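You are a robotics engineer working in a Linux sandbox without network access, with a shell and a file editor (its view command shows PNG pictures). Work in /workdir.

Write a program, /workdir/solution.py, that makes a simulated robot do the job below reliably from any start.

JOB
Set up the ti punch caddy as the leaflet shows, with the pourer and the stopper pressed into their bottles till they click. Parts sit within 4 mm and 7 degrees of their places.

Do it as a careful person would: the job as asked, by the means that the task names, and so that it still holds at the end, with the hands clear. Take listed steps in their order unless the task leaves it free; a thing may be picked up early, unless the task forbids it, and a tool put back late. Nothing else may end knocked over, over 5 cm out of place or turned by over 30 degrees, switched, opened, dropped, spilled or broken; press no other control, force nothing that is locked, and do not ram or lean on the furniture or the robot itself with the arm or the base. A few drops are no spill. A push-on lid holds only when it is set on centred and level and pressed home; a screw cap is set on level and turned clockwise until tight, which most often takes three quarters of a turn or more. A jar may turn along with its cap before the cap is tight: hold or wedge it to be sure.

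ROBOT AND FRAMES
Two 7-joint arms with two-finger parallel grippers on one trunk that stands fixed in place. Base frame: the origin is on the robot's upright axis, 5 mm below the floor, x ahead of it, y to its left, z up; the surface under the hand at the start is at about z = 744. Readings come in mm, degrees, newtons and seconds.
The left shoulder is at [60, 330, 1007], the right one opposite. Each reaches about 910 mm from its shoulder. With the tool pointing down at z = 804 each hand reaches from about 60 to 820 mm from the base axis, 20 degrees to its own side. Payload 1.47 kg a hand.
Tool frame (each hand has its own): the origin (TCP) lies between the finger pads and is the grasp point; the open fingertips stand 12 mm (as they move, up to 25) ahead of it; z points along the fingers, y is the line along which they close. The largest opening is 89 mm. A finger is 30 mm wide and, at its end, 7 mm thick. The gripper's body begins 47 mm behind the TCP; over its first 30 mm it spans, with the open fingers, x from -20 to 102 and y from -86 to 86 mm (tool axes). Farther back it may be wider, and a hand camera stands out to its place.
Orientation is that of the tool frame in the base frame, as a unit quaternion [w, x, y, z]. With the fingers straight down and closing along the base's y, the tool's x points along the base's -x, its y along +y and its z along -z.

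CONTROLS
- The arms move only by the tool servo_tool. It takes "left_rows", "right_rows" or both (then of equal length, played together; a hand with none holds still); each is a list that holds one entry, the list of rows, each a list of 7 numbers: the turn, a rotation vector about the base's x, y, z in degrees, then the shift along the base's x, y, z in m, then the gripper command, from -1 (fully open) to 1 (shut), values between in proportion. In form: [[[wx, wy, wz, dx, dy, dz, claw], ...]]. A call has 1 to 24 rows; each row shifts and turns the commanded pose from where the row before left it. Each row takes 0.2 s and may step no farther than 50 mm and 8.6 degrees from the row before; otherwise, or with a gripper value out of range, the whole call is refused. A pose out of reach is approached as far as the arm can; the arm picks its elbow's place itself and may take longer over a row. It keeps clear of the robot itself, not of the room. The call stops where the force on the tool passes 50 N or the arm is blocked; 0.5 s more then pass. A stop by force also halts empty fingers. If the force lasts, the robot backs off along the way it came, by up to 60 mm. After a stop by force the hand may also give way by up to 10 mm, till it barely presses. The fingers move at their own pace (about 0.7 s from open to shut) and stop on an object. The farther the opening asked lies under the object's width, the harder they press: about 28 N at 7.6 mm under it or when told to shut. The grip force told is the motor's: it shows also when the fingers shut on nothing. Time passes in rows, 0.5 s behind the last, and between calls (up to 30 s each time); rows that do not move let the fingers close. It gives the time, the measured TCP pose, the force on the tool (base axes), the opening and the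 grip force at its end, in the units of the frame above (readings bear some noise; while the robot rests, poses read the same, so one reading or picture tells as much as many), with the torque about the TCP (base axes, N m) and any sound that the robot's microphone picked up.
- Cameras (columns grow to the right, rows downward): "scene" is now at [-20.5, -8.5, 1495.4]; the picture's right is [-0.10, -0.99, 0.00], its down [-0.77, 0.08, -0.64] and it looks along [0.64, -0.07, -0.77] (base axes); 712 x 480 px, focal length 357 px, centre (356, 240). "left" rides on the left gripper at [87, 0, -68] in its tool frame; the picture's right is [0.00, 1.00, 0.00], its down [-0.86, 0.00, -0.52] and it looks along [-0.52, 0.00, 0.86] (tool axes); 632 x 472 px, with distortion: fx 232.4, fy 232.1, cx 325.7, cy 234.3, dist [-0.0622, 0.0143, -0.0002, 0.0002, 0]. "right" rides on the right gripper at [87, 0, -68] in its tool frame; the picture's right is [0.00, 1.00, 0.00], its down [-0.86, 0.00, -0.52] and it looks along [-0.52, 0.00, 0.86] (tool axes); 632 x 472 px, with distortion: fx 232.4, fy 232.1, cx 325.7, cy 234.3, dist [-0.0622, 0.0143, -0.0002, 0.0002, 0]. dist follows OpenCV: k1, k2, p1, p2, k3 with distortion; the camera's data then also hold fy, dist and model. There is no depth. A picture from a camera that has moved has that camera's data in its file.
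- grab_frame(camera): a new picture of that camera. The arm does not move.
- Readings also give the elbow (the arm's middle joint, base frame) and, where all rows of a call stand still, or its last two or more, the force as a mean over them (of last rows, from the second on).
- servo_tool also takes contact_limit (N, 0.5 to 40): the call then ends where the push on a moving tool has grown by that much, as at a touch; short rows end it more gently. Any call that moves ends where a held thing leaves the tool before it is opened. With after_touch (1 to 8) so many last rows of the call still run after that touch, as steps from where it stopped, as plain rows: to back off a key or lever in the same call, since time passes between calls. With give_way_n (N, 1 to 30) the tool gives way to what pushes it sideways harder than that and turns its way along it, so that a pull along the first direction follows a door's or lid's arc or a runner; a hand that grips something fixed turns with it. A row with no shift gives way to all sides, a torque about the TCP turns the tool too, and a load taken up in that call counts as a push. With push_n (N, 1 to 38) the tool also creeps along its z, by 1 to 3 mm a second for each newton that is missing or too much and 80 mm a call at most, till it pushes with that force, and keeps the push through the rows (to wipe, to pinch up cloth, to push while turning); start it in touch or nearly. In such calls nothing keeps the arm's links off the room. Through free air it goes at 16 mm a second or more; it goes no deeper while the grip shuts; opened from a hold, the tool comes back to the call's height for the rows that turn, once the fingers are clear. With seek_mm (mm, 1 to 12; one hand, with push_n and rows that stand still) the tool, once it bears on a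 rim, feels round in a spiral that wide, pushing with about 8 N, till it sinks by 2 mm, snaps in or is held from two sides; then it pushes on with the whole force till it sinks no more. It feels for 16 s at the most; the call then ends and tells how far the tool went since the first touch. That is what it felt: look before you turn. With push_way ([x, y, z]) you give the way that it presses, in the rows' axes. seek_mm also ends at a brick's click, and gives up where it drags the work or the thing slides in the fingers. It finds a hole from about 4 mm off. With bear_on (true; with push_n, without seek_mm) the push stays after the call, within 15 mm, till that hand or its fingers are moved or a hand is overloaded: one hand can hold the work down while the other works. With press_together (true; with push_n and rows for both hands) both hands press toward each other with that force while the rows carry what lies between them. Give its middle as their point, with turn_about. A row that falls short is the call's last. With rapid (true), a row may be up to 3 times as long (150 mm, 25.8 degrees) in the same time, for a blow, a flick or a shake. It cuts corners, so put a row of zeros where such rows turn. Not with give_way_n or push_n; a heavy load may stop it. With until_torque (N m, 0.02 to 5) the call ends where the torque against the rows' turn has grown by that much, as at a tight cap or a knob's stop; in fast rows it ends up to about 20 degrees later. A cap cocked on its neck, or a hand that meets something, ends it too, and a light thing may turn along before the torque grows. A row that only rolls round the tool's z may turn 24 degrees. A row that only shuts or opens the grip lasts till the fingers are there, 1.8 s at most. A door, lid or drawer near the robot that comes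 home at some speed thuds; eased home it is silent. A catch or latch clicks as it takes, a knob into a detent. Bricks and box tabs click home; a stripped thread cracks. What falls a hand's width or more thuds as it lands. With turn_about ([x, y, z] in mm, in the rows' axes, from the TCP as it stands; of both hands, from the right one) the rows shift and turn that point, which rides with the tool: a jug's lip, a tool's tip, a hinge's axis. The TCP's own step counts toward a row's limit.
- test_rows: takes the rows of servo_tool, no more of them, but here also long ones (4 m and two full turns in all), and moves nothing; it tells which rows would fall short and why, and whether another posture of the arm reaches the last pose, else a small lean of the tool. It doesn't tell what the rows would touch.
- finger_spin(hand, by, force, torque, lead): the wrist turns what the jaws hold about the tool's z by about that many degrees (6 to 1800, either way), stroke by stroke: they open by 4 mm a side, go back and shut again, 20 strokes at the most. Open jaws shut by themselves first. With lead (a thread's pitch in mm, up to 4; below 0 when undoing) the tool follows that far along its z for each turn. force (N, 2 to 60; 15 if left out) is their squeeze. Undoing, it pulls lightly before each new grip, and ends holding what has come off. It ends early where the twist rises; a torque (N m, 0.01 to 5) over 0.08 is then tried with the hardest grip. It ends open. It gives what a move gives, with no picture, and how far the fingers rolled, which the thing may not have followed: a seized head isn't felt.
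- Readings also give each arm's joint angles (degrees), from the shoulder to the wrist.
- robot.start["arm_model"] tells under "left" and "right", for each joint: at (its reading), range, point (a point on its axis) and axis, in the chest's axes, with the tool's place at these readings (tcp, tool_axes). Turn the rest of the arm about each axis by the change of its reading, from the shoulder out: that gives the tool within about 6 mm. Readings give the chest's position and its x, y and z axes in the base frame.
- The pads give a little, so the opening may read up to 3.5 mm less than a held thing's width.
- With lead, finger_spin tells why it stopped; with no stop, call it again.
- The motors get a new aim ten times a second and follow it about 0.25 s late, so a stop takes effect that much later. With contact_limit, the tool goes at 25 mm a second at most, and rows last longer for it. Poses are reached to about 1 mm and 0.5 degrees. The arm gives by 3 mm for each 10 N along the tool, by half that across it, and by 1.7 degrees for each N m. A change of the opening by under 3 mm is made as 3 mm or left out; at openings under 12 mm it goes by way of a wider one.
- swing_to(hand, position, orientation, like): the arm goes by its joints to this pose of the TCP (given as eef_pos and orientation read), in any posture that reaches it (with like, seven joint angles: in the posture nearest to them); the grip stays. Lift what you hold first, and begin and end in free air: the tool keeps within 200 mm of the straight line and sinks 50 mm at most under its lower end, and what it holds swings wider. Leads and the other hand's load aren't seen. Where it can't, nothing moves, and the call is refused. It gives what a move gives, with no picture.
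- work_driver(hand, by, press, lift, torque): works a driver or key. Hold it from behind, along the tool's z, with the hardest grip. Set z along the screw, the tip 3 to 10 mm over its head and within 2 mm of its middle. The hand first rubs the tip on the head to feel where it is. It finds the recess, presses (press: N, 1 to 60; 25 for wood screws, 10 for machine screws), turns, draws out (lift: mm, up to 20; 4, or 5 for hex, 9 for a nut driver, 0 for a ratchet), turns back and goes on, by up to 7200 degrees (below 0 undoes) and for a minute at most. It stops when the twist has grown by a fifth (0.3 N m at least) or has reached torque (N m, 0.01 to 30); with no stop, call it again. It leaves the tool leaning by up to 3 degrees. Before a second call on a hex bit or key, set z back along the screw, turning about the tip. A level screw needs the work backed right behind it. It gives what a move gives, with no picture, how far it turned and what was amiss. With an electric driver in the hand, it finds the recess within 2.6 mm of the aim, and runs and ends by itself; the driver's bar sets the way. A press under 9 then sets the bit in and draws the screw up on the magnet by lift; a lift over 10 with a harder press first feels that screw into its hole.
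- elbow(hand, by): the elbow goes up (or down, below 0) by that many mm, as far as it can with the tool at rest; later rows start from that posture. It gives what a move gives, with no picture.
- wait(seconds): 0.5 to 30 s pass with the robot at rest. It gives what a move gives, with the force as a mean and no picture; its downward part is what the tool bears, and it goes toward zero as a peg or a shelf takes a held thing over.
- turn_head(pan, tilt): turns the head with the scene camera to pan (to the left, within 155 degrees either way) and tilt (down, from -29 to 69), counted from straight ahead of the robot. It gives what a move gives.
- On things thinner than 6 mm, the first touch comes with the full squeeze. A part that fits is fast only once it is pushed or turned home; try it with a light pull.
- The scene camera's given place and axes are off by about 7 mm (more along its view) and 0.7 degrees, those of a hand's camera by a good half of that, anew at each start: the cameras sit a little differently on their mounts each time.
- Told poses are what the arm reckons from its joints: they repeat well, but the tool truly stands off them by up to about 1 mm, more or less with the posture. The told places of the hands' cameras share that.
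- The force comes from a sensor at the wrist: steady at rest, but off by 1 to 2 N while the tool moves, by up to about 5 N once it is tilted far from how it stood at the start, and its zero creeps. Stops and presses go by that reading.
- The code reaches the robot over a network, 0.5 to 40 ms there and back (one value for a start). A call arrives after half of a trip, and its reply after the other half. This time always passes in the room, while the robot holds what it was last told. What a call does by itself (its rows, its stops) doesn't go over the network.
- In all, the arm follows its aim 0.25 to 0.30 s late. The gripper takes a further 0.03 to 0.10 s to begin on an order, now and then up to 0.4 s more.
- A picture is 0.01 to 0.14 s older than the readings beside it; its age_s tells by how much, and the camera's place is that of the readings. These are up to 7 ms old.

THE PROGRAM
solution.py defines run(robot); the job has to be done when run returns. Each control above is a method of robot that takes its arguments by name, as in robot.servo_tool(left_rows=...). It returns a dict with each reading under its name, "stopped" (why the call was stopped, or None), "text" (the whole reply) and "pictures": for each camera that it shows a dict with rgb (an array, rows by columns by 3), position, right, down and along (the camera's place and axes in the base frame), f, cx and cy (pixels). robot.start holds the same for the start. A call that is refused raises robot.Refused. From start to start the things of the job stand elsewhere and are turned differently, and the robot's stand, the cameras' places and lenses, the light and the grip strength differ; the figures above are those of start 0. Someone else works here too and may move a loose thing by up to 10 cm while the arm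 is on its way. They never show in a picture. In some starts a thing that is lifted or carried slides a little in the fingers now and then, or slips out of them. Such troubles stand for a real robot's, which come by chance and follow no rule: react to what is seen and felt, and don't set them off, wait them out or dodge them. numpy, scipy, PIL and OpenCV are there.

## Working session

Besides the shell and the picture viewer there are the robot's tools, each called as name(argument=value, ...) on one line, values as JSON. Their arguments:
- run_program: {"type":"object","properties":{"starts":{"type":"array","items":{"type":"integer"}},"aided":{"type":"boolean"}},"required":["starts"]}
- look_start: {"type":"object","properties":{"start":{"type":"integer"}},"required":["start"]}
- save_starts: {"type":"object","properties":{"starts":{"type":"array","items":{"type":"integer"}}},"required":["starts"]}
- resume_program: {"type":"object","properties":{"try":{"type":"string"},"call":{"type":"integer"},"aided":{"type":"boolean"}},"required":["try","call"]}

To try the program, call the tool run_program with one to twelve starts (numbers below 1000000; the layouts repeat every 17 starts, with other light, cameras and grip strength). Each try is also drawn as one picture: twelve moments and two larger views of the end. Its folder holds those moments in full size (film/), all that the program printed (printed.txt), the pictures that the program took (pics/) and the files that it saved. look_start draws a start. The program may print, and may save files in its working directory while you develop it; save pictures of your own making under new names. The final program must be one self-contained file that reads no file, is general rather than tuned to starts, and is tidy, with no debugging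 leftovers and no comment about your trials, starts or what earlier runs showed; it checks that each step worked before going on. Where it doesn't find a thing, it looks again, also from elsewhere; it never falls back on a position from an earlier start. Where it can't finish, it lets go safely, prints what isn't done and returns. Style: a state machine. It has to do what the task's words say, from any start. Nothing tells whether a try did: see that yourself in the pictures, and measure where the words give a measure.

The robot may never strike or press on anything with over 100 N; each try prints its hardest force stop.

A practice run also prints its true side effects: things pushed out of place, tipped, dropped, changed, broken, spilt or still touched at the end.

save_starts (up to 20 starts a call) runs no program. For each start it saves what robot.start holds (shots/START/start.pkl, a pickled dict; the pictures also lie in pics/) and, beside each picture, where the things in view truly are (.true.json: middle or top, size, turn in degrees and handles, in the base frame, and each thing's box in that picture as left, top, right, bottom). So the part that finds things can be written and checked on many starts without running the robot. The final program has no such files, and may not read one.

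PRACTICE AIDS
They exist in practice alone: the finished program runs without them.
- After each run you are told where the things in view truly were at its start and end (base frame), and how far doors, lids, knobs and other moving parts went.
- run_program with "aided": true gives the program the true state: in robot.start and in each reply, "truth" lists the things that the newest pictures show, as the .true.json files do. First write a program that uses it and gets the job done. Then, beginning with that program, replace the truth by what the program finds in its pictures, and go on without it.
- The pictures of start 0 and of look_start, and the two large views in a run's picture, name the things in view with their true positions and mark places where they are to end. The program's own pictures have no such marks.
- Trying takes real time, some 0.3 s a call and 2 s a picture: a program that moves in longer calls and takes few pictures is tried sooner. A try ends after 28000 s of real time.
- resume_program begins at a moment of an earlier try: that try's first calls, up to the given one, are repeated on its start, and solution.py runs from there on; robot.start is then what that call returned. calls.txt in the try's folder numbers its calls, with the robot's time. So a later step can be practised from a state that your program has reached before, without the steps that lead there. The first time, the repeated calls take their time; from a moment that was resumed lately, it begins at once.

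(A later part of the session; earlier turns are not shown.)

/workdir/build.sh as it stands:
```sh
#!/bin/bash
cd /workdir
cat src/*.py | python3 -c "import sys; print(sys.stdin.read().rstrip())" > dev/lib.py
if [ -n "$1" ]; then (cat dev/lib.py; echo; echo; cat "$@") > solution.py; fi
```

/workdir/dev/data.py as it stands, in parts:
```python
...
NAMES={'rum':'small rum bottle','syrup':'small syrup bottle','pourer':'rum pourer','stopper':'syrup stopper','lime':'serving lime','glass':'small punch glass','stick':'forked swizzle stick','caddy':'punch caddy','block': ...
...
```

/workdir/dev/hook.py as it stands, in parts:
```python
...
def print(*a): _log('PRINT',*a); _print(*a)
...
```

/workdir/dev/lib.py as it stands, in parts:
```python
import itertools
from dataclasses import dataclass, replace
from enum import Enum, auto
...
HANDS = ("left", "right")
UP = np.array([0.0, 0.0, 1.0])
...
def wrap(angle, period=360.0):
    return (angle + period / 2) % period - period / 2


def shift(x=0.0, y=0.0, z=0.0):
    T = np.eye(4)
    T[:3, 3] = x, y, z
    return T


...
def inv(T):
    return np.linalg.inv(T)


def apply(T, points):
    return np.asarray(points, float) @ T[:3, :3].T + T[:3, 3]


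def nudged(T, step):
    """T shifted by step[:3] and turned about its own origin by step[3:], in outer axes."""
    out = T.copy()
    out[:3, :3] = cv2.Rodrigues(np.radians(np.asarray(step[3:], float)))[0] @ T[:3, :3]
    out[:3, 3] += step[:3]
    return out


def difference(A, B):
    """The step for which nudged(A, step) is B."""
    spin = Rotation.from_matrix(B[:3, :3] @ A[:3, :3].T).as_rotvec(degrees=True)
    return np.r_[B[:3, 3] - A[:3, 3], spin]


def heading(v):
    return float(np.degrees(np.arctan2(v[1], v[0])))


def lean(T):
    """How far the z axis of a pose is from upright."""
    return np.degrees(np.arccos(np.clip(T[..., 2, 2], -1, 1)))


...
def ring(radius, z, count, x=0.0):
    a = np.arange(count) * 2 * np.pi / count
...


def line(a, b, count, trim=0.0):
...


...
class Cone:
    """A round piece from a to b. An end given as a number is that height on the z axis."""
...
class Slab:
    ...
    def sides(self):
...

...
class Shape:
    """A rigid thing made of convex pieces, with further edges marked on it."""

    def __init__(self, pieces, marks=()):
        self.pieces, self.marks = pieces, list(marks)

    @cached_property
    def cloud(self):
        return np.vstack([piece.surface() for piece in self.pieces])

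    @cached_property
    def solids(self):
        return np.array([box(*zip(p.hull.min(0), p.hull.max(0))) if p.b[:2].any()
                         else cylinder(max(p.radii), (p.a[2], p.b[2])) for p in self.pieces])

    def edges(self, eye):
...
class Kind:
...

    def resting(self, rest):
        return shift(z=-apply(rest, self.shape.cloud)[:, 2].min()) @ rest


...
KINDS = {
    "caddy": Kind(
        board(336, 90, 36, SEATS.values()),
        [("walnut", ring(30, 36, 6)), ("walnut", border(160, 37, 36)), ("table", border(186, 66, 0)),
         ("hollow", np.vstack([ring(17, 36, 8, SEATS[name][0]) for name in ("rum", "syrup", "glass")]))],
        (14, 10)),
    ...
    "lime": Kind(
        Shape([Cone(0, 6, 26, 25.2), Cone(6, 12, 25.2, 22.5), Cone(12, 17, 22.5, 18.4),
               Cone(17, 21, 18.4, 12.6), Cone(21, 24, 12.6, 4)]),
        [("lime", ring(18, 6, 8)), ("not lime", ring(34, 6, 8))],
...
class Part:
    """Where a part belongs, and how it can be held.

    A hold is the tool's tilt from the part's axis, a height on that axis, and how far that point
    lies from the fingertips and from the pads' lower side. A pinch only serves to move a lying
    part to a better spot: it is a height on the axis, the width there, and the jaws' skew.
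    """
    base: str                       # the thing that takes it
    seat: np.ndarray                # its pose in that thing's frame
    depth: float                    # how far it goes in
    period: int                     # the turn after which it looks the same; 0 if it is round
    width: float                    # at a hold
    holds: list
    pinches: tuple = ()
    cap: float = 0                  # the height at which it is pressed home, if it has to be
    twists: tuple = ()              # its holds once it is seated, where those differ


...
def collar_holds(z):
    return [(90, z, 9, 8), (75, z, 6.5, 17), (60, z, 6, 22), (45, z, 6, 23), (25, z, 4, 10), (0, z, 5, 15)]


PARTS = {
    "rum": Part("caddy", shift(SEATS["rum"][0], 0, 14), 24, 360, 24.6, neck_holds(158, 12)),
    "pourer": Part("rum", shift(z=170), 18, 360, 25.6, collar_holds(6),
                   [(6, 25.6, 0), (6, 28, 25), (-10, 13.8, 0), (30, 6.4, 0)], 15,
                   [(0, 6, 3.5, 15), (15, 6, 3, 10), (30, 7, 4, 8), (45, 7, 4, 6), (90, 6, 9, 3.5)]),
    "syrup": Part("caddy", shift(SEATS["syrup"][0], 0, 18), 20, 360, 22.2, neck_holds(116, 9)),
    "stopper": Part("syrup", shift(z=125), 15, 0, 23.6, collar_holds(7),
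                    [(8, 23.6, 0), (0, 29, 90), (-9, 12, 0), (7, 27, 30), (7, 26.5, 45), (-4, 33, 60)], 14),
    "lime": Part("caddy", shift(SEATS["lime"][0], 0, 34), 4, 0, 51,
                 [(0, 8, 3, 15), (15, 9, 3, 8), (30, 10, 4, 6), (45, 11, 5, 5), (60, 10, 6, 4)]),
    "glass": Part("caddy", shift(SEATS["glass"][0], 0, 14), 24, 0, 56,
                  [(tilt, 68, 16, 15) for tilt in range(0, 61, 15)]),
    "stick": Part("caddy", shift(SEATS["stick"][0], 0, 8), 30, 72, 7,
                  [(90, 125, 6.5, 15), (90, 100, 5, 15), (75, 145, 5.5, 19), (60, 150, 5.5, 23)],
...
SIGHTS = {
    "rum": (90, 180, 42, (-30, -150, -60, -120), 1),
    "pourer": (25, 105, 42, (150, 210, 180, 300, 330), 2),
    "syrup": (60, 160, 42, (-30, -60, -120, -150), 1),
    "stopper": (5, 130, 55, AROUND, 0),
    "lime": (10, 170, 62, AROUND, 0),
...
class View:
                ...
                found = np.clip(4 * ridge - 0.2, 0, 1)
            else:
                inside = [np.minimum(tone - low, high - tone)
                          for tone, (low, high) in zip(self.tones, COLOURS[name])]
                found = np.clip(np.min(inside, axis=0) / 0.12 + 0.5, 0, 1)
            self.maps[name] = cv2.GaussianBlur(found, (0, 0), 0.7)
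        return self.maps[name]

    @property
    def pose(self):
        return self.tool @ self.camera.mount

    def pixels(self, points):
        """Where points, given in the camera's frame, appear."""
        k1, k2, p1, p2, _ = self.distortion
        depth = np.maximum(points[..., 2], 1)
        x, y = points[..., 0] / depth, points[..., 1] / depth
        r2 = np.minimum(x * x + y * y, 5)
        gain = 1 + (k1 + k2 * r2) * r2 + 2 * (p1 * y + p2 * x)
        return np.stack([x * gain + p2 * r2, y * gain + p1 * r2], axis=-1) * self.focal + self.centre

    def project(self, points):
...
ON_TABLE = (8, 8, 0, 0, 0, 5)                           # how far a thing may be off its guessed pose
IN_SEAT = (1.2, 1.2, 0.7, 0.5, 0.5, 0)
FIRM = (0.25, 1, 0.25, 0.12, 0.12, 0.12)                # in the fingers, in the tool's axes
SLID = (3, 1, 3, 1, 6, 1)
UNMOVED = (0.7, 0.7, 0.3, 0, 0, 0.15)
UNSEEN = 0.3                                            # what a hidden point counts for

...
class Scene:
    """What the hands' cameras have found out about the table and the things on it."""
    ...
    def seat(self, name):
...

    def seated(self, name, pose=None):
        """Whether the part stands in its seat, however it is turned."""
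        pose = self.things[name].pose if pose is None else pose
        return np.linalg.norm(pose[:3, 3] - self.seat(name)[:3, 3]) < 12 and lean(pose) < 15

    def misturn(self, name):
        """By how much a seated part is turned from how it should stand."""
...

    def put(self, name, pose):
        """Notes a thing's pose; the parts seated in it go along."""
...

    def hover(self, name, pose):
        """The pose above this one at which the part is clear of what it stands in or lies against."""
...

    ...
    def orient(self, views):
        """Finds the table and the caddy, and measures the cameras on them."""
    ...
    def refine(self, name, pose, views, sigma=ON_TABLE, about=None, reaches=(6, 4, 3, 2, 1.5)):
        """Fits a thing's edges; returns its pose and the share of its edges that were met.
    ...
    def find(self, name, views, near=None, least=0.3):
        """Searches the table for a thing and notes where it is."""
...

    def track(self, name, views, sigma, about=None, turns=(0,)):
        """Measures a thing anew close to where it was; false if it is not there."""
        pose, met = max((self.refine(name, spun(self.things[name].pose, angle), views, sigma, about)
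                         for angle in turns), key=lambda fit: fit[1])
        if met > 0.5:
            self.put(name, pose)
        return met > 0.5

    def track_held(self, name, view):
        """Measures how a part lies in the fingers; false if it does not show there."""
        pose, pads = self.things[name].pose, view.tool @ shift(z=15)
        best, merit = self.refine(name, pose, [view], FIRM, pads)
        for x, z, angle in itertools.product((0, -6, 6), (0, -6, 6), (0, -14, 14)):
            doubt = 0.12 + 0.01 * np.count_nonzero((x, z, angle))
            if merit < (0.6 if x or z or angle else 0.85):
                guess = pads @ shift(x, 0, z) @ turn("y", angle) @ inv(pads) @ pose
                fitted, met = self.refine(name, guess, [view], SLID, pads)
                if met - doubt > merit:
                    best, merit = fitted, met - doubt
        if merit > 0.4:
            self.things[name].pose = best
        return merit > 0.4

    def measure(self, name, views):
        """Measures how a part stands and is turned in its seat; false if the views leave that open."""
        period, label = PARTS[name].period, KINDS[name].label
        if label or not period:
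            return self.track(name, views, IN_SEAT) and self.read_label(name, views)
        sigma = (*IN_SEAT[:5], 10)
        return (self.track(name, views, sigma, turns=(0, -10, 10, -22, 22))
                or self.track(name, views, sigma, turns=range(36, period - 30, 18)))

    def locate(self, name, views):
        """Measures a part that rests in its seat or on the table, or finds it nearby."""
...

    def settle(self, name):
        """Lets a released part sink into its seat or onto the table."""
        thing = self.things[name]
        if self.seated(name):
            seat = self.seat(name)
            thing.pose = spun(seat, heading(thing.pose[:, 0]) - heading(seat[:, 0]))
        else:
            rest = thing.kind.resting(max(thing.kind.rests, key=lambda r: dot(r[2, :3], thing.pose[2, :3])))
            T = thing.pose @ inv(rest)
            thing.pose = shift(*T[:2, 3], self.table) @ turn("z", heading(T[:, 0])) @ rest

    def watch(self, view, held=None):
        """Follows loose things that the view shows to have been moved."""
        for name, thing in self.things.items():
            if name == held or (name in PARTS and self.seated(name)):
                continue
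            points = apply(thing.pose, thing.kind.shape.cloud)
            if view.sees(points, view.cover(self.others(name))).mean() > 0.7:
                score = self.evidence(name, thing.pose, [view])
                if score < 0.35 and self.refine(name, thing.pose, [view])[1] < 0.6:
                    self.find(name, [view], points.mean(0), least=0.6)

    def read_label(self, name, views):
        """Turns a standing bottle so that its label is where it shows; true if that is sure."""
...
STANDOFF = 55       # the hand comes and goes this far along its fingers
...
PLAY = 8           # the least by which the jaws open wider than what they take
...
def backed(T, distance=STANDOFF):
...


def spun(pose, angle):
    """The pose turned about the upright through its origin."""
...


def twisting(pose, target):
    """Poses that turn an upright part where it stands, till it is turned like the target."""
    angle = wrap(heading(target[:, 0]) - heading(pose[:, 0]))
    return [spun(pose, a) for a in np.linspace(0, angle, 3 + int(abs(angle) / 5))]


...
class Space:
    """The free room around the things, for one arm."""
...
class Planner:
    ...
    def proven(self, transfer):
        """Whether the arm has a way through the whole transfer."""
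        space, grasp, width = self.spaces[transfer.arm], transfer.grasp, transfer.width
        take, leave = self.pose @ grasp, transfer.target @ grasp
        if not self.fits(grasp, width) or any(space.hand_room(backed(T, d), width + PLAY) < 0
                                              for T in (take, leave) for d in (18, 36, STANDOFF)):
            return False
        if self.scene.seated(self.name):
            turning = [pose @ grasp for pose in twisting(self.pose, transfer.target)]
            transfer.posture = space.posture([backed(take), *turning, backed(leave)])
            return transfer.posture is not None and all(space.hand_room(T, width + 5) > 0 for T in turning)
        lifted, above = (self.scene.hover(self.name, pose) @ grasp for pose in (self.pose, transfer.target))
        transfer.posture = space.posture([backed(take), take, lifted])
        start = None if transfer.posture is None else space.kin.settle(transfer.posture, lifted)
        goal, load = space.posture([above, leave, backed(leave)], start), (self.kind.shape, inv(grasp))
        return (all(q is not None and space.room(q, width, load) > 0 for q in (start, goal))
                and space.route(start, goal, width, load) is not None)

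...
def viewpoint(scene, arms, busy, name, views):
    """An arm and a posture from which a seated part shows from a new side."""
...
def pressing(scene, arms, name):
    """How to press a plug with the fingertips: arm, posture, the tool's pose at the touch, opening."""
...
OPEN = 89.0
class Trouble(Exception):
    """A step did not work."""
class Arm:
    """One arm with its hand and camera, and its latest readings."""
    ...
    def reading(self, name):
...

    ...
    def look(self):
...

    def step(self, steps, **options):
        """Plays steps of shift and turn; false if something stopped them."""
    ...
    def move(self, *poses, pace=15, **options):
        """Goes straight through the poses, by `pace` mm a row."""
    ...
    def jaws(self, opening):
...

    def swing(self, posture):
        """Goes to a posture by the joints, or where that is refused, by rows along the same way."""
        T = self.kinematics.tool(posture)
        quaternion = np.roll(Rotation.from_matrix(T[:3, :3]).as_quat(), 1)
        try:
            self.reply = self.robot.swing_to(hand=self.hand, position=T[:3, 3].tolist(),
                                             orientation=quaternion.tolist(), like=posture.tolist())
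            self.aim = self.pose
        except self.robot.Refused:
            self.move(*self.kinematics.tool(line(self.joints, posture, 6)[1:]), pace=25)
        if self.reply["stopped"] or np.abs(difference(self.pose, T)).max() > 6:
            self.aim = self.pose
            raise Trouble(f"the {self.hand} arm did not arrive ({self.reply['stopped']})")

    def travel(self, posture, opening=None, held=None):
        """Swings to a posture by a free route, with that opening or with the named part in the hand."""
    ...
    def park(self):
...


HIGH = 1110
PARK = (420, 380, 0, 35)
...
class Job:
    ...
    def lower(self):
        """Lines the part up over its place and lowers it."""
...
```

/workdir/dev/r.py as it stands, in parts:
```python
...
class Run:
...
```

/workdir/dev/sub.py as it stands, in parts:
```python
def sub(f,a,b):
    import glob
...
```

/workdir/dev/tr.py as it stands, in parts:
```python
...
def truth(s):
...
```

```bash
cd /workdir; cat dev/sub.py; cp -r src /tmp/src_bak1; cat > src/80_job.py <<'E'
# ----------------------------------------------------------------- the job

LOOKOUTS = ([(660, 430, 10, 40), (730, 130, -17, 45), (470, 120, -28, 35)],
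            [(560, 520, 20, 30), (760, 280, 0, 50), (620, 40, -25, 35), (380, 200, -15, 15)])
MOST_TROUBLES = 16
MOST_PUSH = 44      # N
MOST_LAG = 27       # mm by which a pressing tool may stay behind its aim and not count as blocked
GOOD_TURN = 3.5
GOOD_LEAN = 1.8


class State(Enum):
    RISE = auto()
    SURVEY = auto()
    CHOOSE = auto()
    PLAN = auto()
    REACH = auto()
    GRASP = auto()
    ADJUST = auto()
    LIFT = auto()
    CARRY = auto()
    LAY = auto()
    INSERT = auto()
    RELEASE = auto()
    INSPECT = auto()
    PRESS = auto()
    RECOVER = auto()
    FINISH = auto()
    DONE = auto()


class Job:
    """The state machine. Each state is the method of its name, and returns the next state."""

    def __init__(self, robot):
        self.robot, self.scene, self.state = robot, Scene(), State.RISE
        self.arms = [Arm(robot, hand, self.scene) for hand in HANDS]
        self.arms[0].other, self.arms[1].other = self.arms[::-1]
        self.arm, self.name, self.transfer = self.arms[0], None, None
        self.way_back = None            # the posture over the spot from which the held part came
        self.calibrated = False
        self.placed, self.pressed, self.spurned = set(), set(), []
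        self.visits, self.troubles = Counter(), 0

    def run(self):
        while self.state is not State.DONE and self.troubles < MOST_TROUBLES + 4:
            self.visits[self.state, self.name] += 1
            try:
                self.state = getattr(self, self.state.name.lower())()
            except (Trouble, self.robot.Refused) as trouble:
                print(f"{self.state.name.lower()}: {trouble}")
                self.state, self.troubles = State.RECOVER, self.troubles + 1
        print(f"Not done: {', '.join(self.undone)}." if self.undone else "The caddy is set up.")

    @property
    def undone(self):
        return [name for name, part in PARTS.items()
                if name not in self.placed or (part.cap and name not in self.pressed)]

    @property
    def tries(self):
        """How often the present state has been entered for the present part."""
        return self.visits[self.state, self.name]

    @property
    def thing(self):
        return self.scene.things[self.transfer.name]

    def use(self, arm):
        arm.other.park()
        self.arm = arm

    def rise(self):
        """Takes both hands up and out to the sides, the outer one first."""
        for arm in sorted(self.arms, key=lambda arm: -arm.side * arm.pose[1, 3]):
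            high = shift(z=HIGH - arm.pose[2, 3]) @ arm.pose
            arm.move(high, shift(y=arm.side * PARK[1] - high[1, 3]) @ high, pace=35)
        for arm in self.arms:
            arm.swing(arm.lookout(*PARK))
        return State.SURVEY

    def survey(self):
        """Looks over the table, from more places if something is missing."""
        scene, views = self.scene, []
        for lookouts in LOOKOUTS:
            for arm in (self.arm, self.arm.other):
                self.use(arm)
                for lookout in (*lookouts, PARK):
                    arm.travel(arm.lookout(*lookout))
                    arm.jaws(OPEN)
                    views.append(arm.look())
            self.calibrated = self.calibrated or scene.orient(views)
            missing = [name for name in KINDS if not (self.calibrated and scene.account_for(name, views))]
            self.placed = {name for name in self.placed if name not in missing and scene.seated(name)}
            lost = [name for name in missing if not scene.seated(name)]
            if not lost:
                return State.CHOOSE
        print(f"Not found: {', '.join(lost)}.")
        return State.FINISH

    def choose(self):
        """Turns to the leaflet's next step; after the last, has everything looked over once more."""
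        if not self.undone:
            reviewed, self.name = self.name is None or self.visits[State.SURVEY, None] > 1, None
            return State.FINISH if reviewed else State.SURVEY
        self.name = self.undone[0]
        if self.name in self.placed:
            return State.PRESS
        return State.INSPECT if self.scene.seated(self.name) else State.PLAN

    def plan(self):
        transfer = plan(self.scene, self.arms, self.name, self.spurned) if self.tries <= 12 else None
        if transfer:
            self.transfer = transfer
            return State.REACH
        if self.scene.seated(self.name):
            print(f"The {self.name} is in its seat, but may be turned or lean there.")
            self.placed.add(self.name)
            return State.CHOOSE
        print(f"No way found to set the {self.name}.")
        return State.FINISH

    def reach(self):
        """Brings the hand before the part and sees whether that is still as planned."""
        transfer, planned = self.transfer, self.thing.pose
        self.use(transfer.arm)
        self.arm.travel(transfer.posture, transfer.width + 2 * PLAY)
        view = self.arm.look()
        self.scene.watch(view)
        if not self.scene.locate(transfer.name, [view]):
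            raise Trouble(f"the {transfer.name} is no longer there")
        change = difference(planned @ transfer.grasp, self.thing.pose @ transfer.grasp)
        return State.GRASP if np.abs(change).max() < 8 else State.PLAN

    def grasp(self):
        arm, transfer = self.arm, self.transfer
        take, space = self.thing.pose @ transfer.grasp, Space(self.scene, arm, [transfer.name])
        arm.jaws(space.opening(take, transfer.width))
        self.spurned.append(take)
        if not (arm.move(backed(take, 35)) and arm.move(take, pace=4, contact_limit=4)):
            arm.move(backed(take))
            raise Trouble(f"the fingers met something on the way to the {transfer.name}")
        arm.jaws(transfer.width - 12)
        if abs(arm.width - transfer.width) > min(3 + transfer.width / 6, 9):
            self.let_go()
            raise Trouble(f"the fingers missed the {transfer.name}")
        self.spurned.pop()
        return State.ADJUST if self.scene.seated(transfer.name) else State.LIFT

    def check_grip(self):
        if not self.arm.gripping:
            raise Trouble(f"the {self.transfer.name} has left the grip")

    def bring(self, *poses, **options):
        """Moves the held part straight through the poses; false if something stopped it."""
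        grasp = inv(self.thing.pose) @ self.arm.pose
        arrived = self.arm.move(*(pose @ grasp for pose in poses), **options)
        self.thing.pose = self.arm.pose @ inv(grasp)
        self.check_grip()
        return arrived

    def look_in_hand(self):
        """Measures how the part lies in the fingers."""
        name, view = self.transfer.name, self.arm.look()
        self.check_grip()
        if not self.scene.track_held(name, view):
            raise Trouble(f"the {name} has shifted in the grip")
        self.scene.watch(view, name)
        return view

    def let_go(self):
        arm = self.arm
        space = Space(self.scene, arm, [self.transfer.name])
        arm.jaws(space.opening(arm.pose, max(self.transfer.width, arm.width)))
        arm.move(backed(arm.pose, 15), pace=8)
        arm.move(backed(arm.pose, STANDOFF - 15))
        self.way_back = None

    def adjust(self):
        """Turns and straightens a seated part where it stands."""
        poses = righting(self.thing.pose, self.transfer.target)
        self.bring(*(shift(z=1.5) @ pose for pose in poses), poses[-1])
        return State.RELEASE

    def lift(self):
        if not self.bring(self.scene.hover(self.transfer.name, self.thing.pose), pace=8):
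            raise Trouble(f"the {self.transfer.name} does not come free")
        self.way_back = self.arm.joints
        self.look_in_hand()
        return State.CARRY

    def carry(self):
        arm, name, target = self.arm, self.transfer.name, self.transfer.target
        grasp = inv(self.thing.pose) @ arm.pose
        way = [self.scene.hover(name, target) @ grasp, target @ grasp, backed(target @ grasp)]
        posture = Space(self.scene, arm, [name]).posture(way, arm.joints)
        if posture is None:
            raise Trouble(f"the {name} cannot be set down with this grip")
        arm.travel(posture, held=name)
        return State.INSERT if self.scene.seated(name, target) else State.LAY

    def lay(self):
        self.look_in_hand()
        self.bring(shift(z=6) @ self.transfer.target, pace=6)
        self.bring(shift(z=-2) @ self.transfer.target, pace=2.5, contact_limit=3)
        return State.RELEASE

    def insert(self):
        """Lines the part up over its seat and lowers it, feeling around till it goes in."""
        scene, name = self.scene, self.transfer.name
        part = PARTS[name]
        scene.track(part.base, [self.look_in_hand()], UNMOVED)
        moved = (scene.seat(name) - self.transfer.target)[:3, 3]
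        target = self.transfer.target = shift(*moved) @ self.transfer.target
        if np.linalg.norm(moved) > 8:
            return State.CARRY
        for x, y, _ in 2.1 * HEXAGONS:
            above, home = (shift(x, y, z) @ target for z in (part.depth + 6, 2.5 if part.cap else -2.5))
            self.bring(above, pace=6)
            for limit in (3, 4):
                self.bring(home, pace=2.5, contact_limit=limit)
                if self.thing.pose[2, 3] - target[2, 3] < part.entered:
                    if part.depth < part.entered:
                        self.arm.feel_home()
                    return State.RELEASE
            self.bring(above, pace=6)
        raise Trouble(f"the {name} does not go in")

    def release(self):
        name = self.transfer.name
        self.let_go()
        self.scene.settle(name)
        if self.scene.seated(name):
            return State.INSPECT
        if not self.scene.locate(name, [self.arm.look()]):
            raise Trouble(f"the {name} did not stay where it was laid")
        return State.PLAN

    def inspect(self):
        """Measures a seated part from several sides."""
        name, scene = self.name, self.scene
        views = [self.arm.look()]
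        while len(views) <= SIGHTS[name][-1] or not scene.measure(name, views):
            if len(views) > 4:
                raise Trouble(f"the {name} does not show in its seat")
            arm, posture = viewpoint(scene, self.arms, self.arm, name, views)
            self.use(arm)
            arm.travel(posture)
            views.append(arm.look())
        if not scene.seated(name) or abs(scene.misturn(name)) > GOOD_TURN or scene.leans(name):
            return State.PLAN
        self.placed.add(name)
        return State.CHOOSE

    def press(self):
        """Presses a plug down with the fingertips till it clicks."""
        name, scene = self.name, self.scene
        arm, posture, touch, opening = pressing(scene, self.arms, name)
        self.use(arm)
        arm.travel(posture, opening)
        before = scene.things[name].pose
        scene.track(name, [arm.look()], UNMOVED)
        touch = shift(*(scene.things[name].pose - before)[:3, 3]) @ touch
        arm.move(backed(touch, 50), shift(z=4) @ touch, pace=5, contact_limit=6)
        if arm.push_till_click():
            self.pressed.add(name)
        arm.move(shift(z=6) @ touch, pace=8)
        arm.move(backed(touch, 60))
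        if name not in self.pressed:
            raise Trouble(f"the {name} did not click")
        if not scene.track(name, [arm.look()], UNMOVED):
            raise Trouble(f"the {name} has given way to the side")
        return State.CHOOSE

    def recover(self):
        """After a step that went wrong, sets down what the hand holds, if possible where it was."""
        arm, way_back, self.way_back = self.arm, self.way_back, None
        if arm.gripping:
            if way_back is not None:
                arm.travel(way_back, held=self.transfer.name)
            arm.move(shift(z=self.scene.table - arm.pose[2, 3]) @ arm.pose, pace=3, contact_limit=3)
            self.let_go()
        return State.SURVEY if self.troubles < MOST_TROUBLES else State.FINISH

    def finish(self):
        self.arm.park()
        return State.DONE


def run(robot):
    Job(robot).run()
E
cd dev; python3 - <<'E'
from sub import sub
sub('10','from dataclasses','from collections import Counter\nfrom dataclasses')
sub('35','''    depth: float                    # how far it goes in
''','''    depth: float                    # how far it goes in
    entered: float                  # the height over its seat below which it may be let go
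''')
sub('35','0, 14), 24, 360, 24.6','0, 14), 24, 10, 360, 24.6')
sub('35','shift(z=170), 18, 360','shift(z=170), 18, 13.5, 360')
sub('35','0, 18), 20, 360','0, 18), 20, 9, 360')
sub('35','shift(z=125), 15, 0,','shift(z=125), 15, 11, 0,')
sub('35','''0, 34), 4, 0, 51,
                 [(0, 8, 3, 15), (15, 9, 3, 8), (30, 10, 4, 6), (45, 11, 5, 5), (60, 10, 6, 4)]),''','''0, 33), 5, 9, 0, 51,
                 [(0, 6, 3, 15), (15, 7.5, 3, 8), (30, 8.5, 4, 6), (45, 9.2, 5, 5), (60, 8.6, 6, 4)]),''')
sub('35','0, 14), 24, 0, 56','0, 24), 14, 7, 0, 56')
sub('35','0, 8), 30, 72','0, 7), 31, 15, 72')
sub('35','(75, z, 6.5, 17)','(75, z, 5.5, 13)')
sub('35','''Cone(0, 6, 26, 25.2), Cone(6, 12, 25.2, 22.5), Cone(12, 17, 22.5, 18.4),
               Cone(17, 21, 18.4, 12.6), Cone(21, 24, 12.6, 4)''','''Cone(0, 6, 25.6, 24.8), Cone(6, 12, 24.8, 22.2), Cone(12, 17, 22.2, 18.1),
               Cone(17, 21, 18.1, 12.4), Cone(21, 24, 12.4, 4)''')
sub('50','''IN_SEAT = (1.2, 1.2, 0.7, 0.5, 0.5, 0)
''','''IN_SEAT = (1.2, 1.2, 0.7, 0.2, 0.2, 0)
LEANING = (0.7, 0.7, 0.7, 2, 2, 0)
''')
sub('50','''UNSEEN = 0.3 ''','''HEXAGONS = np.vstack([np.zeros(3), ring(1, 0, 6), ring(2, 0, 12)])
UNSEEN = 0.3 ''')
sub('50','''        pose = self.things[name].pose if pose is None else pose
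        return np.linalg.norm(pose[:3, 3] - self.seat(name)[:3, 3]) < 12 and lean(pose) < 15
''','''        if name not in PARTS or not {name, PARTS[name].base} <= self.things.keys():
            return False
        pose = self.things[name].pose if pose is None else pose
        return np.linalg.norm(pose[:3, 3] - self.seat(name)[:3, 3]) < 16 and lean(pose) < 15

    def leans(self, name):
        return KINDS[name].tall and lean(self.things[name].pose) > GOOD_LEAN
''')
sub('35','''    def resting(self, rest):''','''    @property
    def tall(self):
        return self.shape.cloud[:, 2].max() > 100

    def resting(self, rest):''')
sub('50','''    def track(self, name, views, sigma, about=None, turns=(0,)):
        """Measures a thing anew close to where it was; false if it is not there."""
        pose, met = max((self.refine(name, spun(self.things[name].pose, angle), views, sigma, about)
                         for angle in turns), key=lambda fit: fit[1])
        if met > 0.5:
            self.put(name, pose)
        return met > 0.5
''','''    def track(self, name, views, sigma, turns=HEXAGONS[:1], least=0.5):
        """Measures a thing anew close to where it was, trying it turned in each of these ways."""
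        guesses = [nudged(self.things[name].pose, np.r_[0, 0, 0, vector]) for vector in turns]
        pose, met = max((self.refine(name, guess, views, sigma) for guess in guesses), key=lambda fit: fit[1])
        if met > least:
            self.put(name, pose)
        return met > least

    def track_seated(self, name, views):
        """Measures where a part stands in its seat, and whether a tall one leans."""
        return (self.track(name, views, IN_SEAT, least=0.7)
                or KINDS[name].tall and self.track(name, views, LEANING, 2.7 * HEXAGONS, least=0.6)
                or self.track(name, views, IN_SEAT))
''')
sub('50','doubt = 0.12 + 0.01','doubt = 0.2 + 0.01')
sub('50','(0.6 if x or z or angle else 0.85)','(0.55 if x or z or angle else 0.78)')
sub('50','''        if merit > 0.4:
            self.things[name].pose = best
        return merit > 0.4''','''        if merit > 0.35:
            self.things[name].pose = best
        return merit > 0.35''')
sub('50','''        period, label = PARTS[name].period, KINDS[name].label
        if label or not period:
            return self.track(name, views, IN_SEAT) and self.read_label(name, views)
        sigma = (*IN_SEAT[:5], 10)
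        return (self.track(name, views, sigma, turns=(0, -10, 10, -22, 22))
                or self.track(name, views, sigma, turns=range(36, period - 30, 18)))
''','''        period, there = PARTS[name].period, self.track_seated(name, views)
        if KINDS[name].label or not period:
            return there and self.read_label(name, views)
        return any(self.track(name, views, (*IN_SEAT[:5], 10), np.outer(angles, UP))
                   for angles in ((0, -10, 10, -22, 22), range(36, period - 30, 18)))
''')
sub('50','''            return self.track(name, views, IN_SEAT)
        fitted''','''            return self.track_seated(name, views)
        fitted''')
sub('50','''    def settle(self, name):''','''    def account_for(self, name, views):
        """Finds a thing where it was last, or else anywhere on the table, or else in its seat."""
        if name not in self.things:
            return self.find(name, views)
        if self.seated(name):
            return self.track_seated(name, views) or self.find(name, views, least=0.5)
        self.settle(name)
        return self.locate(name, views) or self.find(name, views)

    def settle(self, name):''')
sub('50','''if name == held or (name in PARTS and self.seated(name)):''','''if name == held or self.seated(name):''')
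sub('60','''def twisting(pose, target):
    """Poses that turn an upright part where it stands, till it is turned like the target."""
    angle = wrap(heading(target[:, 0]) - heading(pose[:, 0]))
    return [spun(pose, a) for a in np.linspace(0, angle, 3 + int(abs(angle) / 5))]
''','''def righting(pose, target):
    """Poses that turn a part where it stands, till it is turned like the target."""
    way = difference(pose, target) * (0, 0, 0, 1, 1, 1)
    return [nudged(pose, step) for step in line(0 * way, way, 3 + int(np.linalg.norm(way) / 5))]
''')
sub('60','in twisting(','in righting(')
sub('70','''    @cached_property
    def parked_cloud''','''    @property
    def gripping(self):
        return self.width > self.opening + 2

    @cached_property
    def parked_cloud''')
sub('70','''    def swing(self, posture):''','''    def feel_home(self):
        """Rubs the held part about till it sinks into a recess too shallow to tell by the height."""
        self.step(np.zeros((2, 6)), push_n=3, seek_mm=3, push_way=[0, 0, -1])
        self.aim = self.pose

    def push_till_click(self):
        """Pushes straight down, ever harder, while keeping the tool from straying; true at a click."""
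        rest, spot, force = self.reading("ft_force"), self.pose[:3, 3], np.zeros(3)
        while force[2] < MOST_PUSH - 2 and self.pose[2, 3] > spot[2] - 14:
            lag = (self.aim - self.pose)[:3, 3]
            way = 0.3 * force + 0.7 * (spot - self.pose[:3, 3])
            way[2] = -np.clip((MOST_PUSH - force[2]) / 3, 1, 4)
            if lag[2] < -MOST_LAG:
                way = lag * min(MOST_PUSH / max(force[2], 1) - 1, 1)
            free = self.step([np.r_[way, 0, 0, 0]])
            if any(sound in str(self.reply.get("heard")) for sound in ("snap", "click")):
                return True
            if not free:
                break
            force = self.reading("ft_force") - rest
        return False

    def swing(self, posture):''')
E
cd ..; ./build.sh dev/hook.py; python3 -c "import solution"
```

```text
def sub(f,a,b):
    import glob
    f=glob.glob(f'/workdir/src/{f}*')[0] if '/' not in f else f
    s=open(f).read(); assert s.count(a)==1,(f,a,s.count(a)); open(f,'w').write(s.replace(a,b))
```

run_program(starts=[4,5,8,9,11,13], aided=true)

```text
start 4: the program ran to its end; ended at 581 s after 475 calls; force stops 0; side effects: none; picture: runs/022_start4/film.png
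truly, at the start (base frame, mm): punch caddy middle [737.0, 133.0, 751.0], turned -81.0 degrees; small rum bottle middle [479.0, 209.0, 817.0], turned 113.0 degrees; small syrup bottle middle [846.0, -127.0, 795.0], turned -90.0 degrees; serving lime middle [571.0, -98.0, 745.0], turned -67.0 degrees; small punch glass middle [547.0, 367.0, 768.0], turned -75.0 degrees; forked swizzle stick middle [445.0, 57.0, 741.0], turned -93.0 degrees; rum pourer middle [632.0, 239.0, 745.0], turned -158.0 degrees; syrup stopper middle [747.0, -162.0, 744.0], turned -127.0 degrees; drying block middle [548.0, 62.0, 747.0], turned -87.0 degrees
truly, at the end (base frame, mm): punch caddy middle [737.0, 133.0, 751.0], turned -81.0 degrees; small rum bottle middle [718.0, 254.0, 831.0], turned -80.0 degrees; small syrup bottle middle [729.0, 180.0, 813.0], turned -81.0 degrees; serving lime middle [741.0, 113.0, 778.0], turned -94.0 degrees; small punch glass middle [750.0, 44.0, 792.0], turned -103.0 degrees; forked swizzle stick middle [761.0, -10.0, 837.0], turned -9.0 degrees; rum pourer middle [718.0, 254.0, 938.0], turned -82.0 degrees; syrup stopper middle [729.0, 180.0, 875.0], turned 53.0 degrees
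reach: the stopper is no longer there
lift: the glass has shifted in the grip
carry: the left arm did not arrive (stopped (left hand): the held thing left the tool; the commanded pose is now the measured one)
The caddy is set up.
time 580 calls 475 pics 96 cpu 44

start 5: the program ran to its end; ended at 716 s after 521 calls; force stops 0; side effects: none; picture: runs/022_start5/film.png
truly, at the start (base frame, mm): punch caddy middle [742.0, 46.0, 765.0], turned -95.0 degrees; small rum bottle middle [848.0, 77.0, 831.0], turned 34.0 degrees; small syrup bottle middle [715.0, -193.0, 808.0], turned 154.0 degrees; serving lime middle [557.0, 80.0, 758.0], turned 144.0 degrees; small punch glass middle [746.0, 319.0, 781.0], turned 96.0 degrees; forked swizzle stick middle [557.0, -125.0, 754.0], turned 158.0 degrees; rum pourer middle [592.0, -262.0, 758.0], turned 100.0 degrees; syrup stopper middle [581.0, -167.0, 758.0], turned 148.0 degrees; drying block middle [632.0, 21.0, 761.0], turned -94.0 degrees
truly, at the end (base frame, mm): punch caddy middle [741.0, 46.0, 765.0], turned -95.0 degrees; small rum bottle middle [752.0, 167.0, 845.0], turned -95.0 degrees; small syrup bottle middle [745.0, 94.0, 826.0], turned -95.0 degrees; serving lime middle [740.0, 25.0, 791.0], turned 165.0 degrees; small punch glass middle [733.0, -43.0, 805.0], turned 75.0 degrees; forked swizzle stick middle [728.0, -97.0, 850.0], turned 122.0 degrees; rum pourer middle [752.0, 168.0, 951.0], turned -103.0 degrees; syrup stopper middle [745.0, 94.0, 888.0], turned -170.0 degrees
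press: the left arm has no free way
inspect: the stick does not show in its seat
inspect: the stick does not show in its seat
The caddy is set up.
time 716 calls 521 pics 104 cpu 75

start 8: the program ran to its end; ended at 678 s after 536 calls; force stops 0; side effects: none; picture: runs/022_start8/film.png
truly, at the start (base frame, mm): punch caddy middle [740.0, 158.0, 762.0], turned 99.0 degrees; small rum bottle middle [754.0, 383.0, 828.0], turned -139.0 degrees; small syrup bottle middle [506.0, -53.0, 806.0], turned -169.0 degrees; serving lime middle [494.0, -225.0, 755.0], turned -70.0 degrees; small punch glass middle [546.0, 346.0, 778.0], turned 78.0 degrees; forked swizzle stick middle [607.0, -100.0, 752.0], turned 68.0 degrees; rum pourer middle [702.0, -162.0, 755.0], turned 93.0 degrees; syrup stopper middle [656.0, -108.0, 755.0], turned 160.0 degrees; drying block middle [535.0, 116.0, 758.0], turned -87.0 degrees
truly, at the end (base frame, mm): punch caddy middle [740.0, 158.0, 762.0], turned 99.0 degrees; small rum bottle middle [760.0, 38.0, 842.0], turned 98.0 degrees; small syrup bottle middle [747.0, 111.0, 824.0], turned 95.0 degrees; serving lime middle [736.0, 178.0, 788.0], turned -93.0 degrees; small punch glass middle [725.0, 246.0, 802.0], turned 76.0 degrees; forked swizzle stick middle [719.0, 304.0, 848.0], turned 27.0 degrees; rum pourer middle [760.0, 37.0, 949.0], turned 98.0 degrees; syrup stopper middle [747.0, 111.0, 886.0], turned -176.0 degrees
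reach: the pourer is no longer there
reach: the pourer is no longer there
reach: the pourer is no longer there
insert: the stick does not go in
The caddy is set up.
time 678 calls 536 pics 98 cpu 41

start 9: the program ran to its end; ended at 451 s after 366 calls; force stops 0; side effects: none; picture: runs/022_start9/film.png
truly, at the start (base frame, mm): punch caddy middle [759.0, -75.0, 762.0], turned -97.0 degrees; small rum bottle middle [533.0, 249.0, 828.0], turned -156.0 degrees; small syrup bottle middle [606.0, -160.0, 805.0], turned -64.0 degrees; serving lime middle [738.0, -334.0, 755.0], turned -150.0 degrees; small punch glass middle [732.0, 183.0, 778.0], turned -179.0 degrees; forked swizzle stick middle [495.0, 23.0, 752.0], turned 100.0 degrees; rum pourer middle [676.0, 251.0, 755.0], turned 105.0 degrees; syrup stopper middle [613.0, 232.0, 755.0], turned 78.0 degrees; drying block middle [582.0, 19.0, 758.0], turned -90.0 degrees
truly, at the end (base frame, mm): punch caddy middle [759.0, -75.0, 762.0], turned -97.0 degrees; small rum bottle middle [773.0, 46.0, 842.0], turned -98.0 degrees; small syrup bottle middle [765.0, -28.0, 823.0], turned -98.0 degrees; serving lime middle [755.0, -97.0, 788.0], turned -60.0 degrees; small punch glass middle [747.0, -164.0, 802.0], turned 157.0 degrees; forked swizzle stick middle [741.0, -219.0, 848.0], turned -24.0 degrees; rum pourer middle [773.0, 47.0, 949.0], turned -97.0 degrees; syrup stopper middle [765.0, -28.0, 886.0], turned 154.0 degrees
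The caddy is set up.
time 451 calls 366 pics 67 cpu 30

start 11: the program ran to its end; ended at 989 s after 779 calls; force stops 0; side effects: none; picture: runs/022_start11/film.png
truly, at the start (base frame, mm): punch caddy middle [717.0, 96.0, 752.0], turned 87.0 degrees; small rum bottle middle [483.0, 169.0, 818.0], turned -164.0 degrees; small syrup bottle middle [753.0, -214.0, 796.0], turned -58.0 degrees; serving lime middle [396.0, -238.0, 745.0], turned -105.0 degrees; small punch glass middle [605.0, 34.0, 768.0], turned -120.0 degrees; forked swizzle stick middle [625.0, -215.0, 742.0], turned 93.0 degrees; rum pourer middle [495.0, 253.0, 746.0], turned -92.0 degrees; syrup stopper middle [676.0, -189.0, 745.0], turned 168.0 degrees; drying block middle [527.0, -4.0, 748.0], turned -89.0 degrees
truly, at the end (base frame, mm): punch caddy middle [717.0, 96.0, 752.0], turned 87.0 degrees; small rum bottle middle [710.0, -26.0, 832.0], turned 85.0 degrees; small syrup bottle middle [715.0, 47.0, 814.0], turned 59.0 degrees; serving lime middle [718.0, 116.0, 778.0], turned -78.0 degrees; small punch glass middle [645.0, 473.0, 758.0], turned -136.0 degrees; forked swizzle stick middle [625.0, -215.0, 742.0], turned 93.0 degrees; rum pourer middle [710.0, -27.0, 939.0], turned 87.0 degrees; syrup stopper middle [715.0, 47.0, 876.0], turned 177.0 degrees
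inspect: the syrup does not show in its seat
inspect: the syrup does not show in its seat
inspect: the syrup does not show in its seat
inspect: the syrup does not show in its seat
inspect: the syrup does not show in its seat
inspect: the syrup does not show in its seat
grasp: the fingers met something on the way to the syrup
The syrup is in its seat, but may be turned or lean there.
No way found to set the glass.
Not done: glass, stick.
time 989 calls 779 pics 175 cpu 81

start 13: the program ran to its end; ended at 537 s after 415 calls; force stops 0; side effects: none; picture: runs/022_start13/film.png
truly, at the start (base frame, mm): punch caddy middle [730.0, 247.0, 757.0], turned -94.0 degrees; small rum bottle middle [551.0, 322.0, 823.0], turned 110.0 degrees; small syrup bottle middle [580.0, -84.0, 801.0], turned 4.0 degrees; serving lime middle [612.0, -17.0, 750.0], turned -85.0 degrees; small punch glass middle [572.0, 112.0, 773.0], turned -42.0 degrees; forked swizzle stick middle [734.0, -11.0, 747.0], turned -151.0 degrees; rum pourer middle [604.0, 217.0, 751.0], turned -71.0 degrees; syrup stopper middle [675.0, -148.0, 750.0], turned -117.0 degrees; drying block middle [496.0, -36.0, 753.0], turned -91.0 degrees
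truly, at the end (base frame, mm): punch caddy middle [730.0, 247.0, 757.0], turned -94.0 degrees; small rum bottle middle [739.0, 369.0, 837.0], turned -94.0 degrees; small syrup bottle middle [733.0, 295.0, 819.0], turned -94.0 degrees; serving lime middle [728.0, 227.0, 783.0], turned 173.0 degrees; small punch glass middle [723.0, 158.0, 797.0], turned -28.0 degrees; forked swizzle stick middle [722.0, 102.0, 843.0], turned -20.0 degrees; rum pourer middle [739.0, 369.0, 944.0], turned -96.0 degrees; syrup stopper middle [733.0, 295.0, 881.0], turned 175.0 degrees
The caddy is set up.
time 537 calls 415 pics 67 cpu 34
```

```bash
cd /workdir; cat > T <<'E'
#!/bin/bash
# T start regex [before] [after] [max]
./L $1 . 99999 | grep -m${5:-1} -B${3:-10} -A${4:-2} -E "$2" | cut -c1-${W:-150}
E
chmod +x T; ./T 4 'PRINT reach' 6 0; echo; ./T 4 'PRINT lift' 36 8 | grep -v 'fit .*[1-9] glass'; echo; ./T 4 'PRINT carry' 14 1; ./L 4 'PRINT carry' 100 | grep -E 'glass' | head -12 | cut -c1-150
```

```text
[189 246s] swing r 1.0 p [710.2 -66.7 854.3] f [0.1 0.0 0.2] w 38.2 
[190 248s] swing r 3.0 p [756.1 -150.7 812.5] f [-0.1 0.0 -0.2] w 38.2 
[192 249s] fit 93 stopper [34] d [ 1.6 -0.1 -0. 0. -0. -0.1] met 0.05 ev 0.01 E [ 6.8 78.9 -0.6] yaw 28 tilt 90/90
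[192 249s] search stopper [853.2 -59.8 743.4] 0.3
[192 249s] fit 94 stopper [34] d [ 1.5 -0.1 -0. -0. 0. -0.4] met 0.04 ev 0.01 E [ 6.7 79. -0.6] yaw 28 tilt 90/90
[192 249s] search stopper [853.2 -59.8 743.4] 0.3
[192 249s] PRINT reach: the stopper is no longer there

[286 362s] swing l 1.0 p [532.8 367.1 858.4] f [-0.5 0.2 0.0] w 72.4 
[288 363s] GRASP glass
[289 364s] servo l [ 3.7 -0.8 -20.1] p [536.8 366.4 837.7] f [-0.2 -0.1 -0.4] w 72.4 
[290 366s] servo l [ 9.1 -0. -33.8] c4 p [545.0 366.0 804.3] f [-0.1 0.0 0.2] w 72.4 
[291 368s] servo l [0. 0. 0.] p [545.2 365.6 803.4] f [-0.4 -0.2 0.3] w 53.6 
[291 368s] LIFT glass
[292 369s] servo l [-0.4 -0.7 12.9] p [544.8 365.6 817.0] f [-0.4 -0.1 -1.1] w 54.0 
[294 370s] fit 130 glass [54] d [-0.8 -0. 0.1 -0. 0.8 0. ] met 0.00 ev 0.10 E [ 2.2 0.3 18. ] yaw -142 tilt 13/0
[294 370s] fit 140 glass [54] d [ 6.3 -0.9 0.1 0.1 -2.1 0.1] met 0.31 ev 0.23 E [-0.6 -0.7 4.6] yaw -141 tilt 2/0
[294 370s] fit 150 glass [54] d [ 1.8 0.5 -1.3 0. -3.4 0. ] met 0.27 ev 0.15 E [0.3 0.9 8.1] yaw -141 tilt 11/0
[294 370s] PRINT lift: the glass has shifted in the grip
[294 370s] RECOVER glass
[295 371s] swing l 0.0 p [544.8 365.4 817.5] f [-0.2 -0.2 -1.6] w 54.0 
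[296 372s] servo l [ 0. 0. -71.1] c3 p [545.2 365.3 817.0] f [-0.5 0.3 0.0] w 54.0 TOUCH
[297 373s] servo l [0. 0. 0.] p [545.2 365.3 817.0] f [-0.2 0.3 -0.1] w 72.4 
[298 374s] servo l [-3.9 -0.1 14.5] p [540.7 365.0 831.0] f [-0.1 -0.1 0.0] w 72.4 
[299 375s] servo l [-11. -0.4 38.1] p [529.7 365.1 869.0] f [0.0 0.0 -0.2] w 72.4 
[299 375s] SURVEY glass
[300 377s] swing l 12.0 p [659.9 429.9 1110.1] f [-0.4 0.0 0.0] w 72.4 

[325 401s] REACH glass
[326 406s] servo l [0. 0. 0.] p [419.9 380.1 1109.8] f [-0.5 0.1 0.0] w 72.0 
[327 408s] swing l 3.0 p [534.3 365.6 857.6] f [-0.4 0.2 -0.1] w 72.0 
[329 409s] fit 162 glass [63] d [-1. -0.9 -0.2 -0. -0. 0. ] met 0.89 ev 0.78 E [-0.1 -0.5 -1.7] yaw -141 tilt 0/0
[329 409s] GRASP glass
[330 410s] servo l [ 4.1 -0.1 -19.3] p [537.7 365.8 838.2] f [0.0 0.1 0.1] w 72.0 
[331 412s] servo l [ 9.1 -0. -33.8] c4 p [547.6 366.1 804.2] f [0.0 0.2 0.0] w 72.0 
[332 413s] servo l [0. 0. 0.] p [547.5 365.9 804.2] f [0.4 -0.5 0.6] w 53.6 
[332 413s] LIFT glass
[333 414s] servo l [-0. 0.4 13.7] p [547.5 366.9 817.7] f [-0.1 0.0 -1.4] w 53.6 
[335 415s] fit 163 glass [64] d [-0.1 0.6 -0. 0. -0. -0. ] met 0.72 ev 0.76 E [ 0.7 -0.9 -1.3] yaw -141 tilt 0/0
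[335 415s] fit 164 glass [64] d [-0.2 0.1 -0.8 -0.3 -0.4 -0. ] met 0.76 ev 0.78 E [ 0.4 -1.3 -2. ] yaw -141 tilt 0/0
[335 415s] CARRY glass
[336 417s] swing l 3.0 p [557.9 287.7 895.1] f [-0.3 0.0 -0.1] w 43.9 stopped (left hand): the held thing left the tool
[336 417s] PRINT carry: the left arm did not arrive (stopped (left hand): the held thing left the tool)
[336 417s] RECOVER glass
[336 417s] RECOVER glass
[336 417s] SURVEY glass
[361 440s] fit 174 glass [70 71 72] d [ 1.6 0.3 -0. -0. 0. 0. ] met 0.14 ev 0.30 E [-20.8 49.4 -1.4] yaw -129 tilt 0/0
[361 440s] search glass [572.2 318.7 731.6] 0.77
[361 440s] fit 175 glass [70 71 72] d [ 0.4 0.3 -0. -0. -0. -0. ] met 0.79 ev 0.76 E [ 1.6 1. -1.4] yaw -33 tilt 0/0
[361 440s] CHOOSE glass
[361 440s] PLAN glass
[361 440s] plan glass left cost 0.1 w 56 -0/15 > -21/15 [572.6 319. 731.6] [752.2 45.3 755.3]
[361 440s] REACH glass
[365 450s] fit 176 glass [73] d [-0.8 -1.1 -0.1 0. -0. 0. ] met 0.90 ev 0.78 E [ 0.8 -0.1 -1.5] yaw -33 tilt 0/0
[365 450s] GRASP glass
[368 455s] LIFT glass
```

```bash
cd /workdir; cat > dev/h1.py <<'E'
from r import *
np.set_printoptions(precision=1,suppress=True)
CEN={'caddy':19,'block':15,'leaflet':132,'rum':85,'syrup':62.5,'lime':12,'glass':35,'stick':97,'stopper':-.5,'pourer':(-1.1,0,21.7)}
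def err(n,P,v):
    t=v.truth.get(NAMES[n]); c=CEN[n]
    return np.full(5,np.nan) if not t else np.r_[apply(P,np.array(c) if np.ndim(c) else c*UP)-t['centre'],lean(P),t['tilt']]
def job(d):
    R=Run(d.split('/')[-1]); out=[]
    for k,f in enumerate(R.F):
        if f[3] and len(f[3])>1 and f[3][0][0]<.3 and f[3][0][1]>0:
            if k and R.F[k-1][2]==f[2] and R.F[k-1][0]==f[0]: continue
            S=R.scene(k); v=R.view(f[2][0]); e0=err(f[0],f[1],v); ok=S.track_held(f[0],v); e1=err(f[0],S.things[f[0]].pose,v)
            out.append((d.split('/')[-1],k,f[0],v.index,e0,e1,ok,f[5][1]))
    return out
if __name__=='__main__':
    from multiprocessing import Pool
    A=sum(Pool(2).map(job,sorted(sum((glob.glob(f'/workdir/runs/{a}*') for a in sys.argv[1:]),[])),1),[])
    for d,k,n,vi,e0,e1,ok,m in A:
        if not ok or max(np.abs(e0[:3]).max(),np.abs(e1[:3]).max())>2.8 or abs(e1[3]-e1[4])>2.5 or abs(e0[3]-e0[4])>3: print(d,k,n,f'v{vi}',e0,e1,ok,round(m,2))
    for n in PARTS:
        E=np.array([np.r_[a[4][:3],a[5][:3]] for a in A if a[2]==n]); print(n,len(E),np.nanmedian(np.abs(E),0) if len(E) else '')
E
cd dev; python3 h1.py 022
```

```text
022_start13 75 lime v42 [-0.3  0.2  0.5  0.   0. ] [ 0.1  0.9 -0.5  6.7  0. ] True 0.7
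022_start13 85 stick v49 [ 0.2 -0.6  0.7 86.6 87. ] [-1.2 -0.2  3.8 87.6 87. ] True 0.42
022_start13 87 stick v50 [-3.2  0.7  1.   0.1  1. ] [-3.2  0.9  0.8  0.1  1. ] True 0.84
022_start4 27 rum v9 [ 1.1 -1.3 10.3  0.2  1. ] [ 0.1  0.2 -1.4  1.   1. ] True 0.21
022_start4 109 stopper v45 [ 2.   1.5 -0.5  0.2  0. ] [ 0.6  0.4 -1.4  3.2  0. ] True 0.23
022_start4 124 glass v54 [-1.4  0.3 11.9  0.   0. ] [-1.4  0.3 11.9  0.   0. ] False 0.06
022_start4 177 glass v74 [ 0.  -0.7 -1.1  0.   1. ] [-1.8 -1.3 -3.3  3.3  1. ] True 0.49
022_start4 181 glass v75 [-0.8 -0.9 -2.9  0.2  3. ] [-0.6 -0.7 -3.   0.2  3. ] True 0.81
022_start5 105 stick v57 [ 0.8  0.8  2.9 86.5 87. ] [ 0.7  0.7  2.8 86.5 87. ] True 0.37
022_start8 126 lime v67 [ 0.5  1.1 -0.1  0.   0. ] [-0.7  0.9 -3.3  3.1  0. ] True 0.4
022_start8 128 lime v68 [-0.1  1.9 -3.4  0.2  3. ] [-0.3  1.5 -3.5  0.2  3. ] True 0.6
022_start8 140 stick v76 [-2.4 -0.8  0.7  0.1  1. ] [-4.4 -2.6  1.   0.9  1. ] True 0.56
022_start9 76 lime v39 [-0.   0.5  5.6  0.2  5. ] [-0.2  0.9  0.5  4.8  5. ] True 0.0
rum 12 [0.5 0.6 0.7 0.2 0.2 0.4]
pourer 14 [0.5 0.6 1.2 0.5 0.6 1.4]
syrup 12 [0.3 0.7 0.5 0.5 0.5 0.7]
stopper 14 [0.8 0.7 0.8 0.9 0.8 1. ]
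lime 12 [0.4 1.  1.2 0.3 0.9 1.2]
glass 12 [0.4 0.6 0.9 0.5 0.3 1.1]
stick 12 [1.  0.6 0.8 0.9 0.6 0.8]
```

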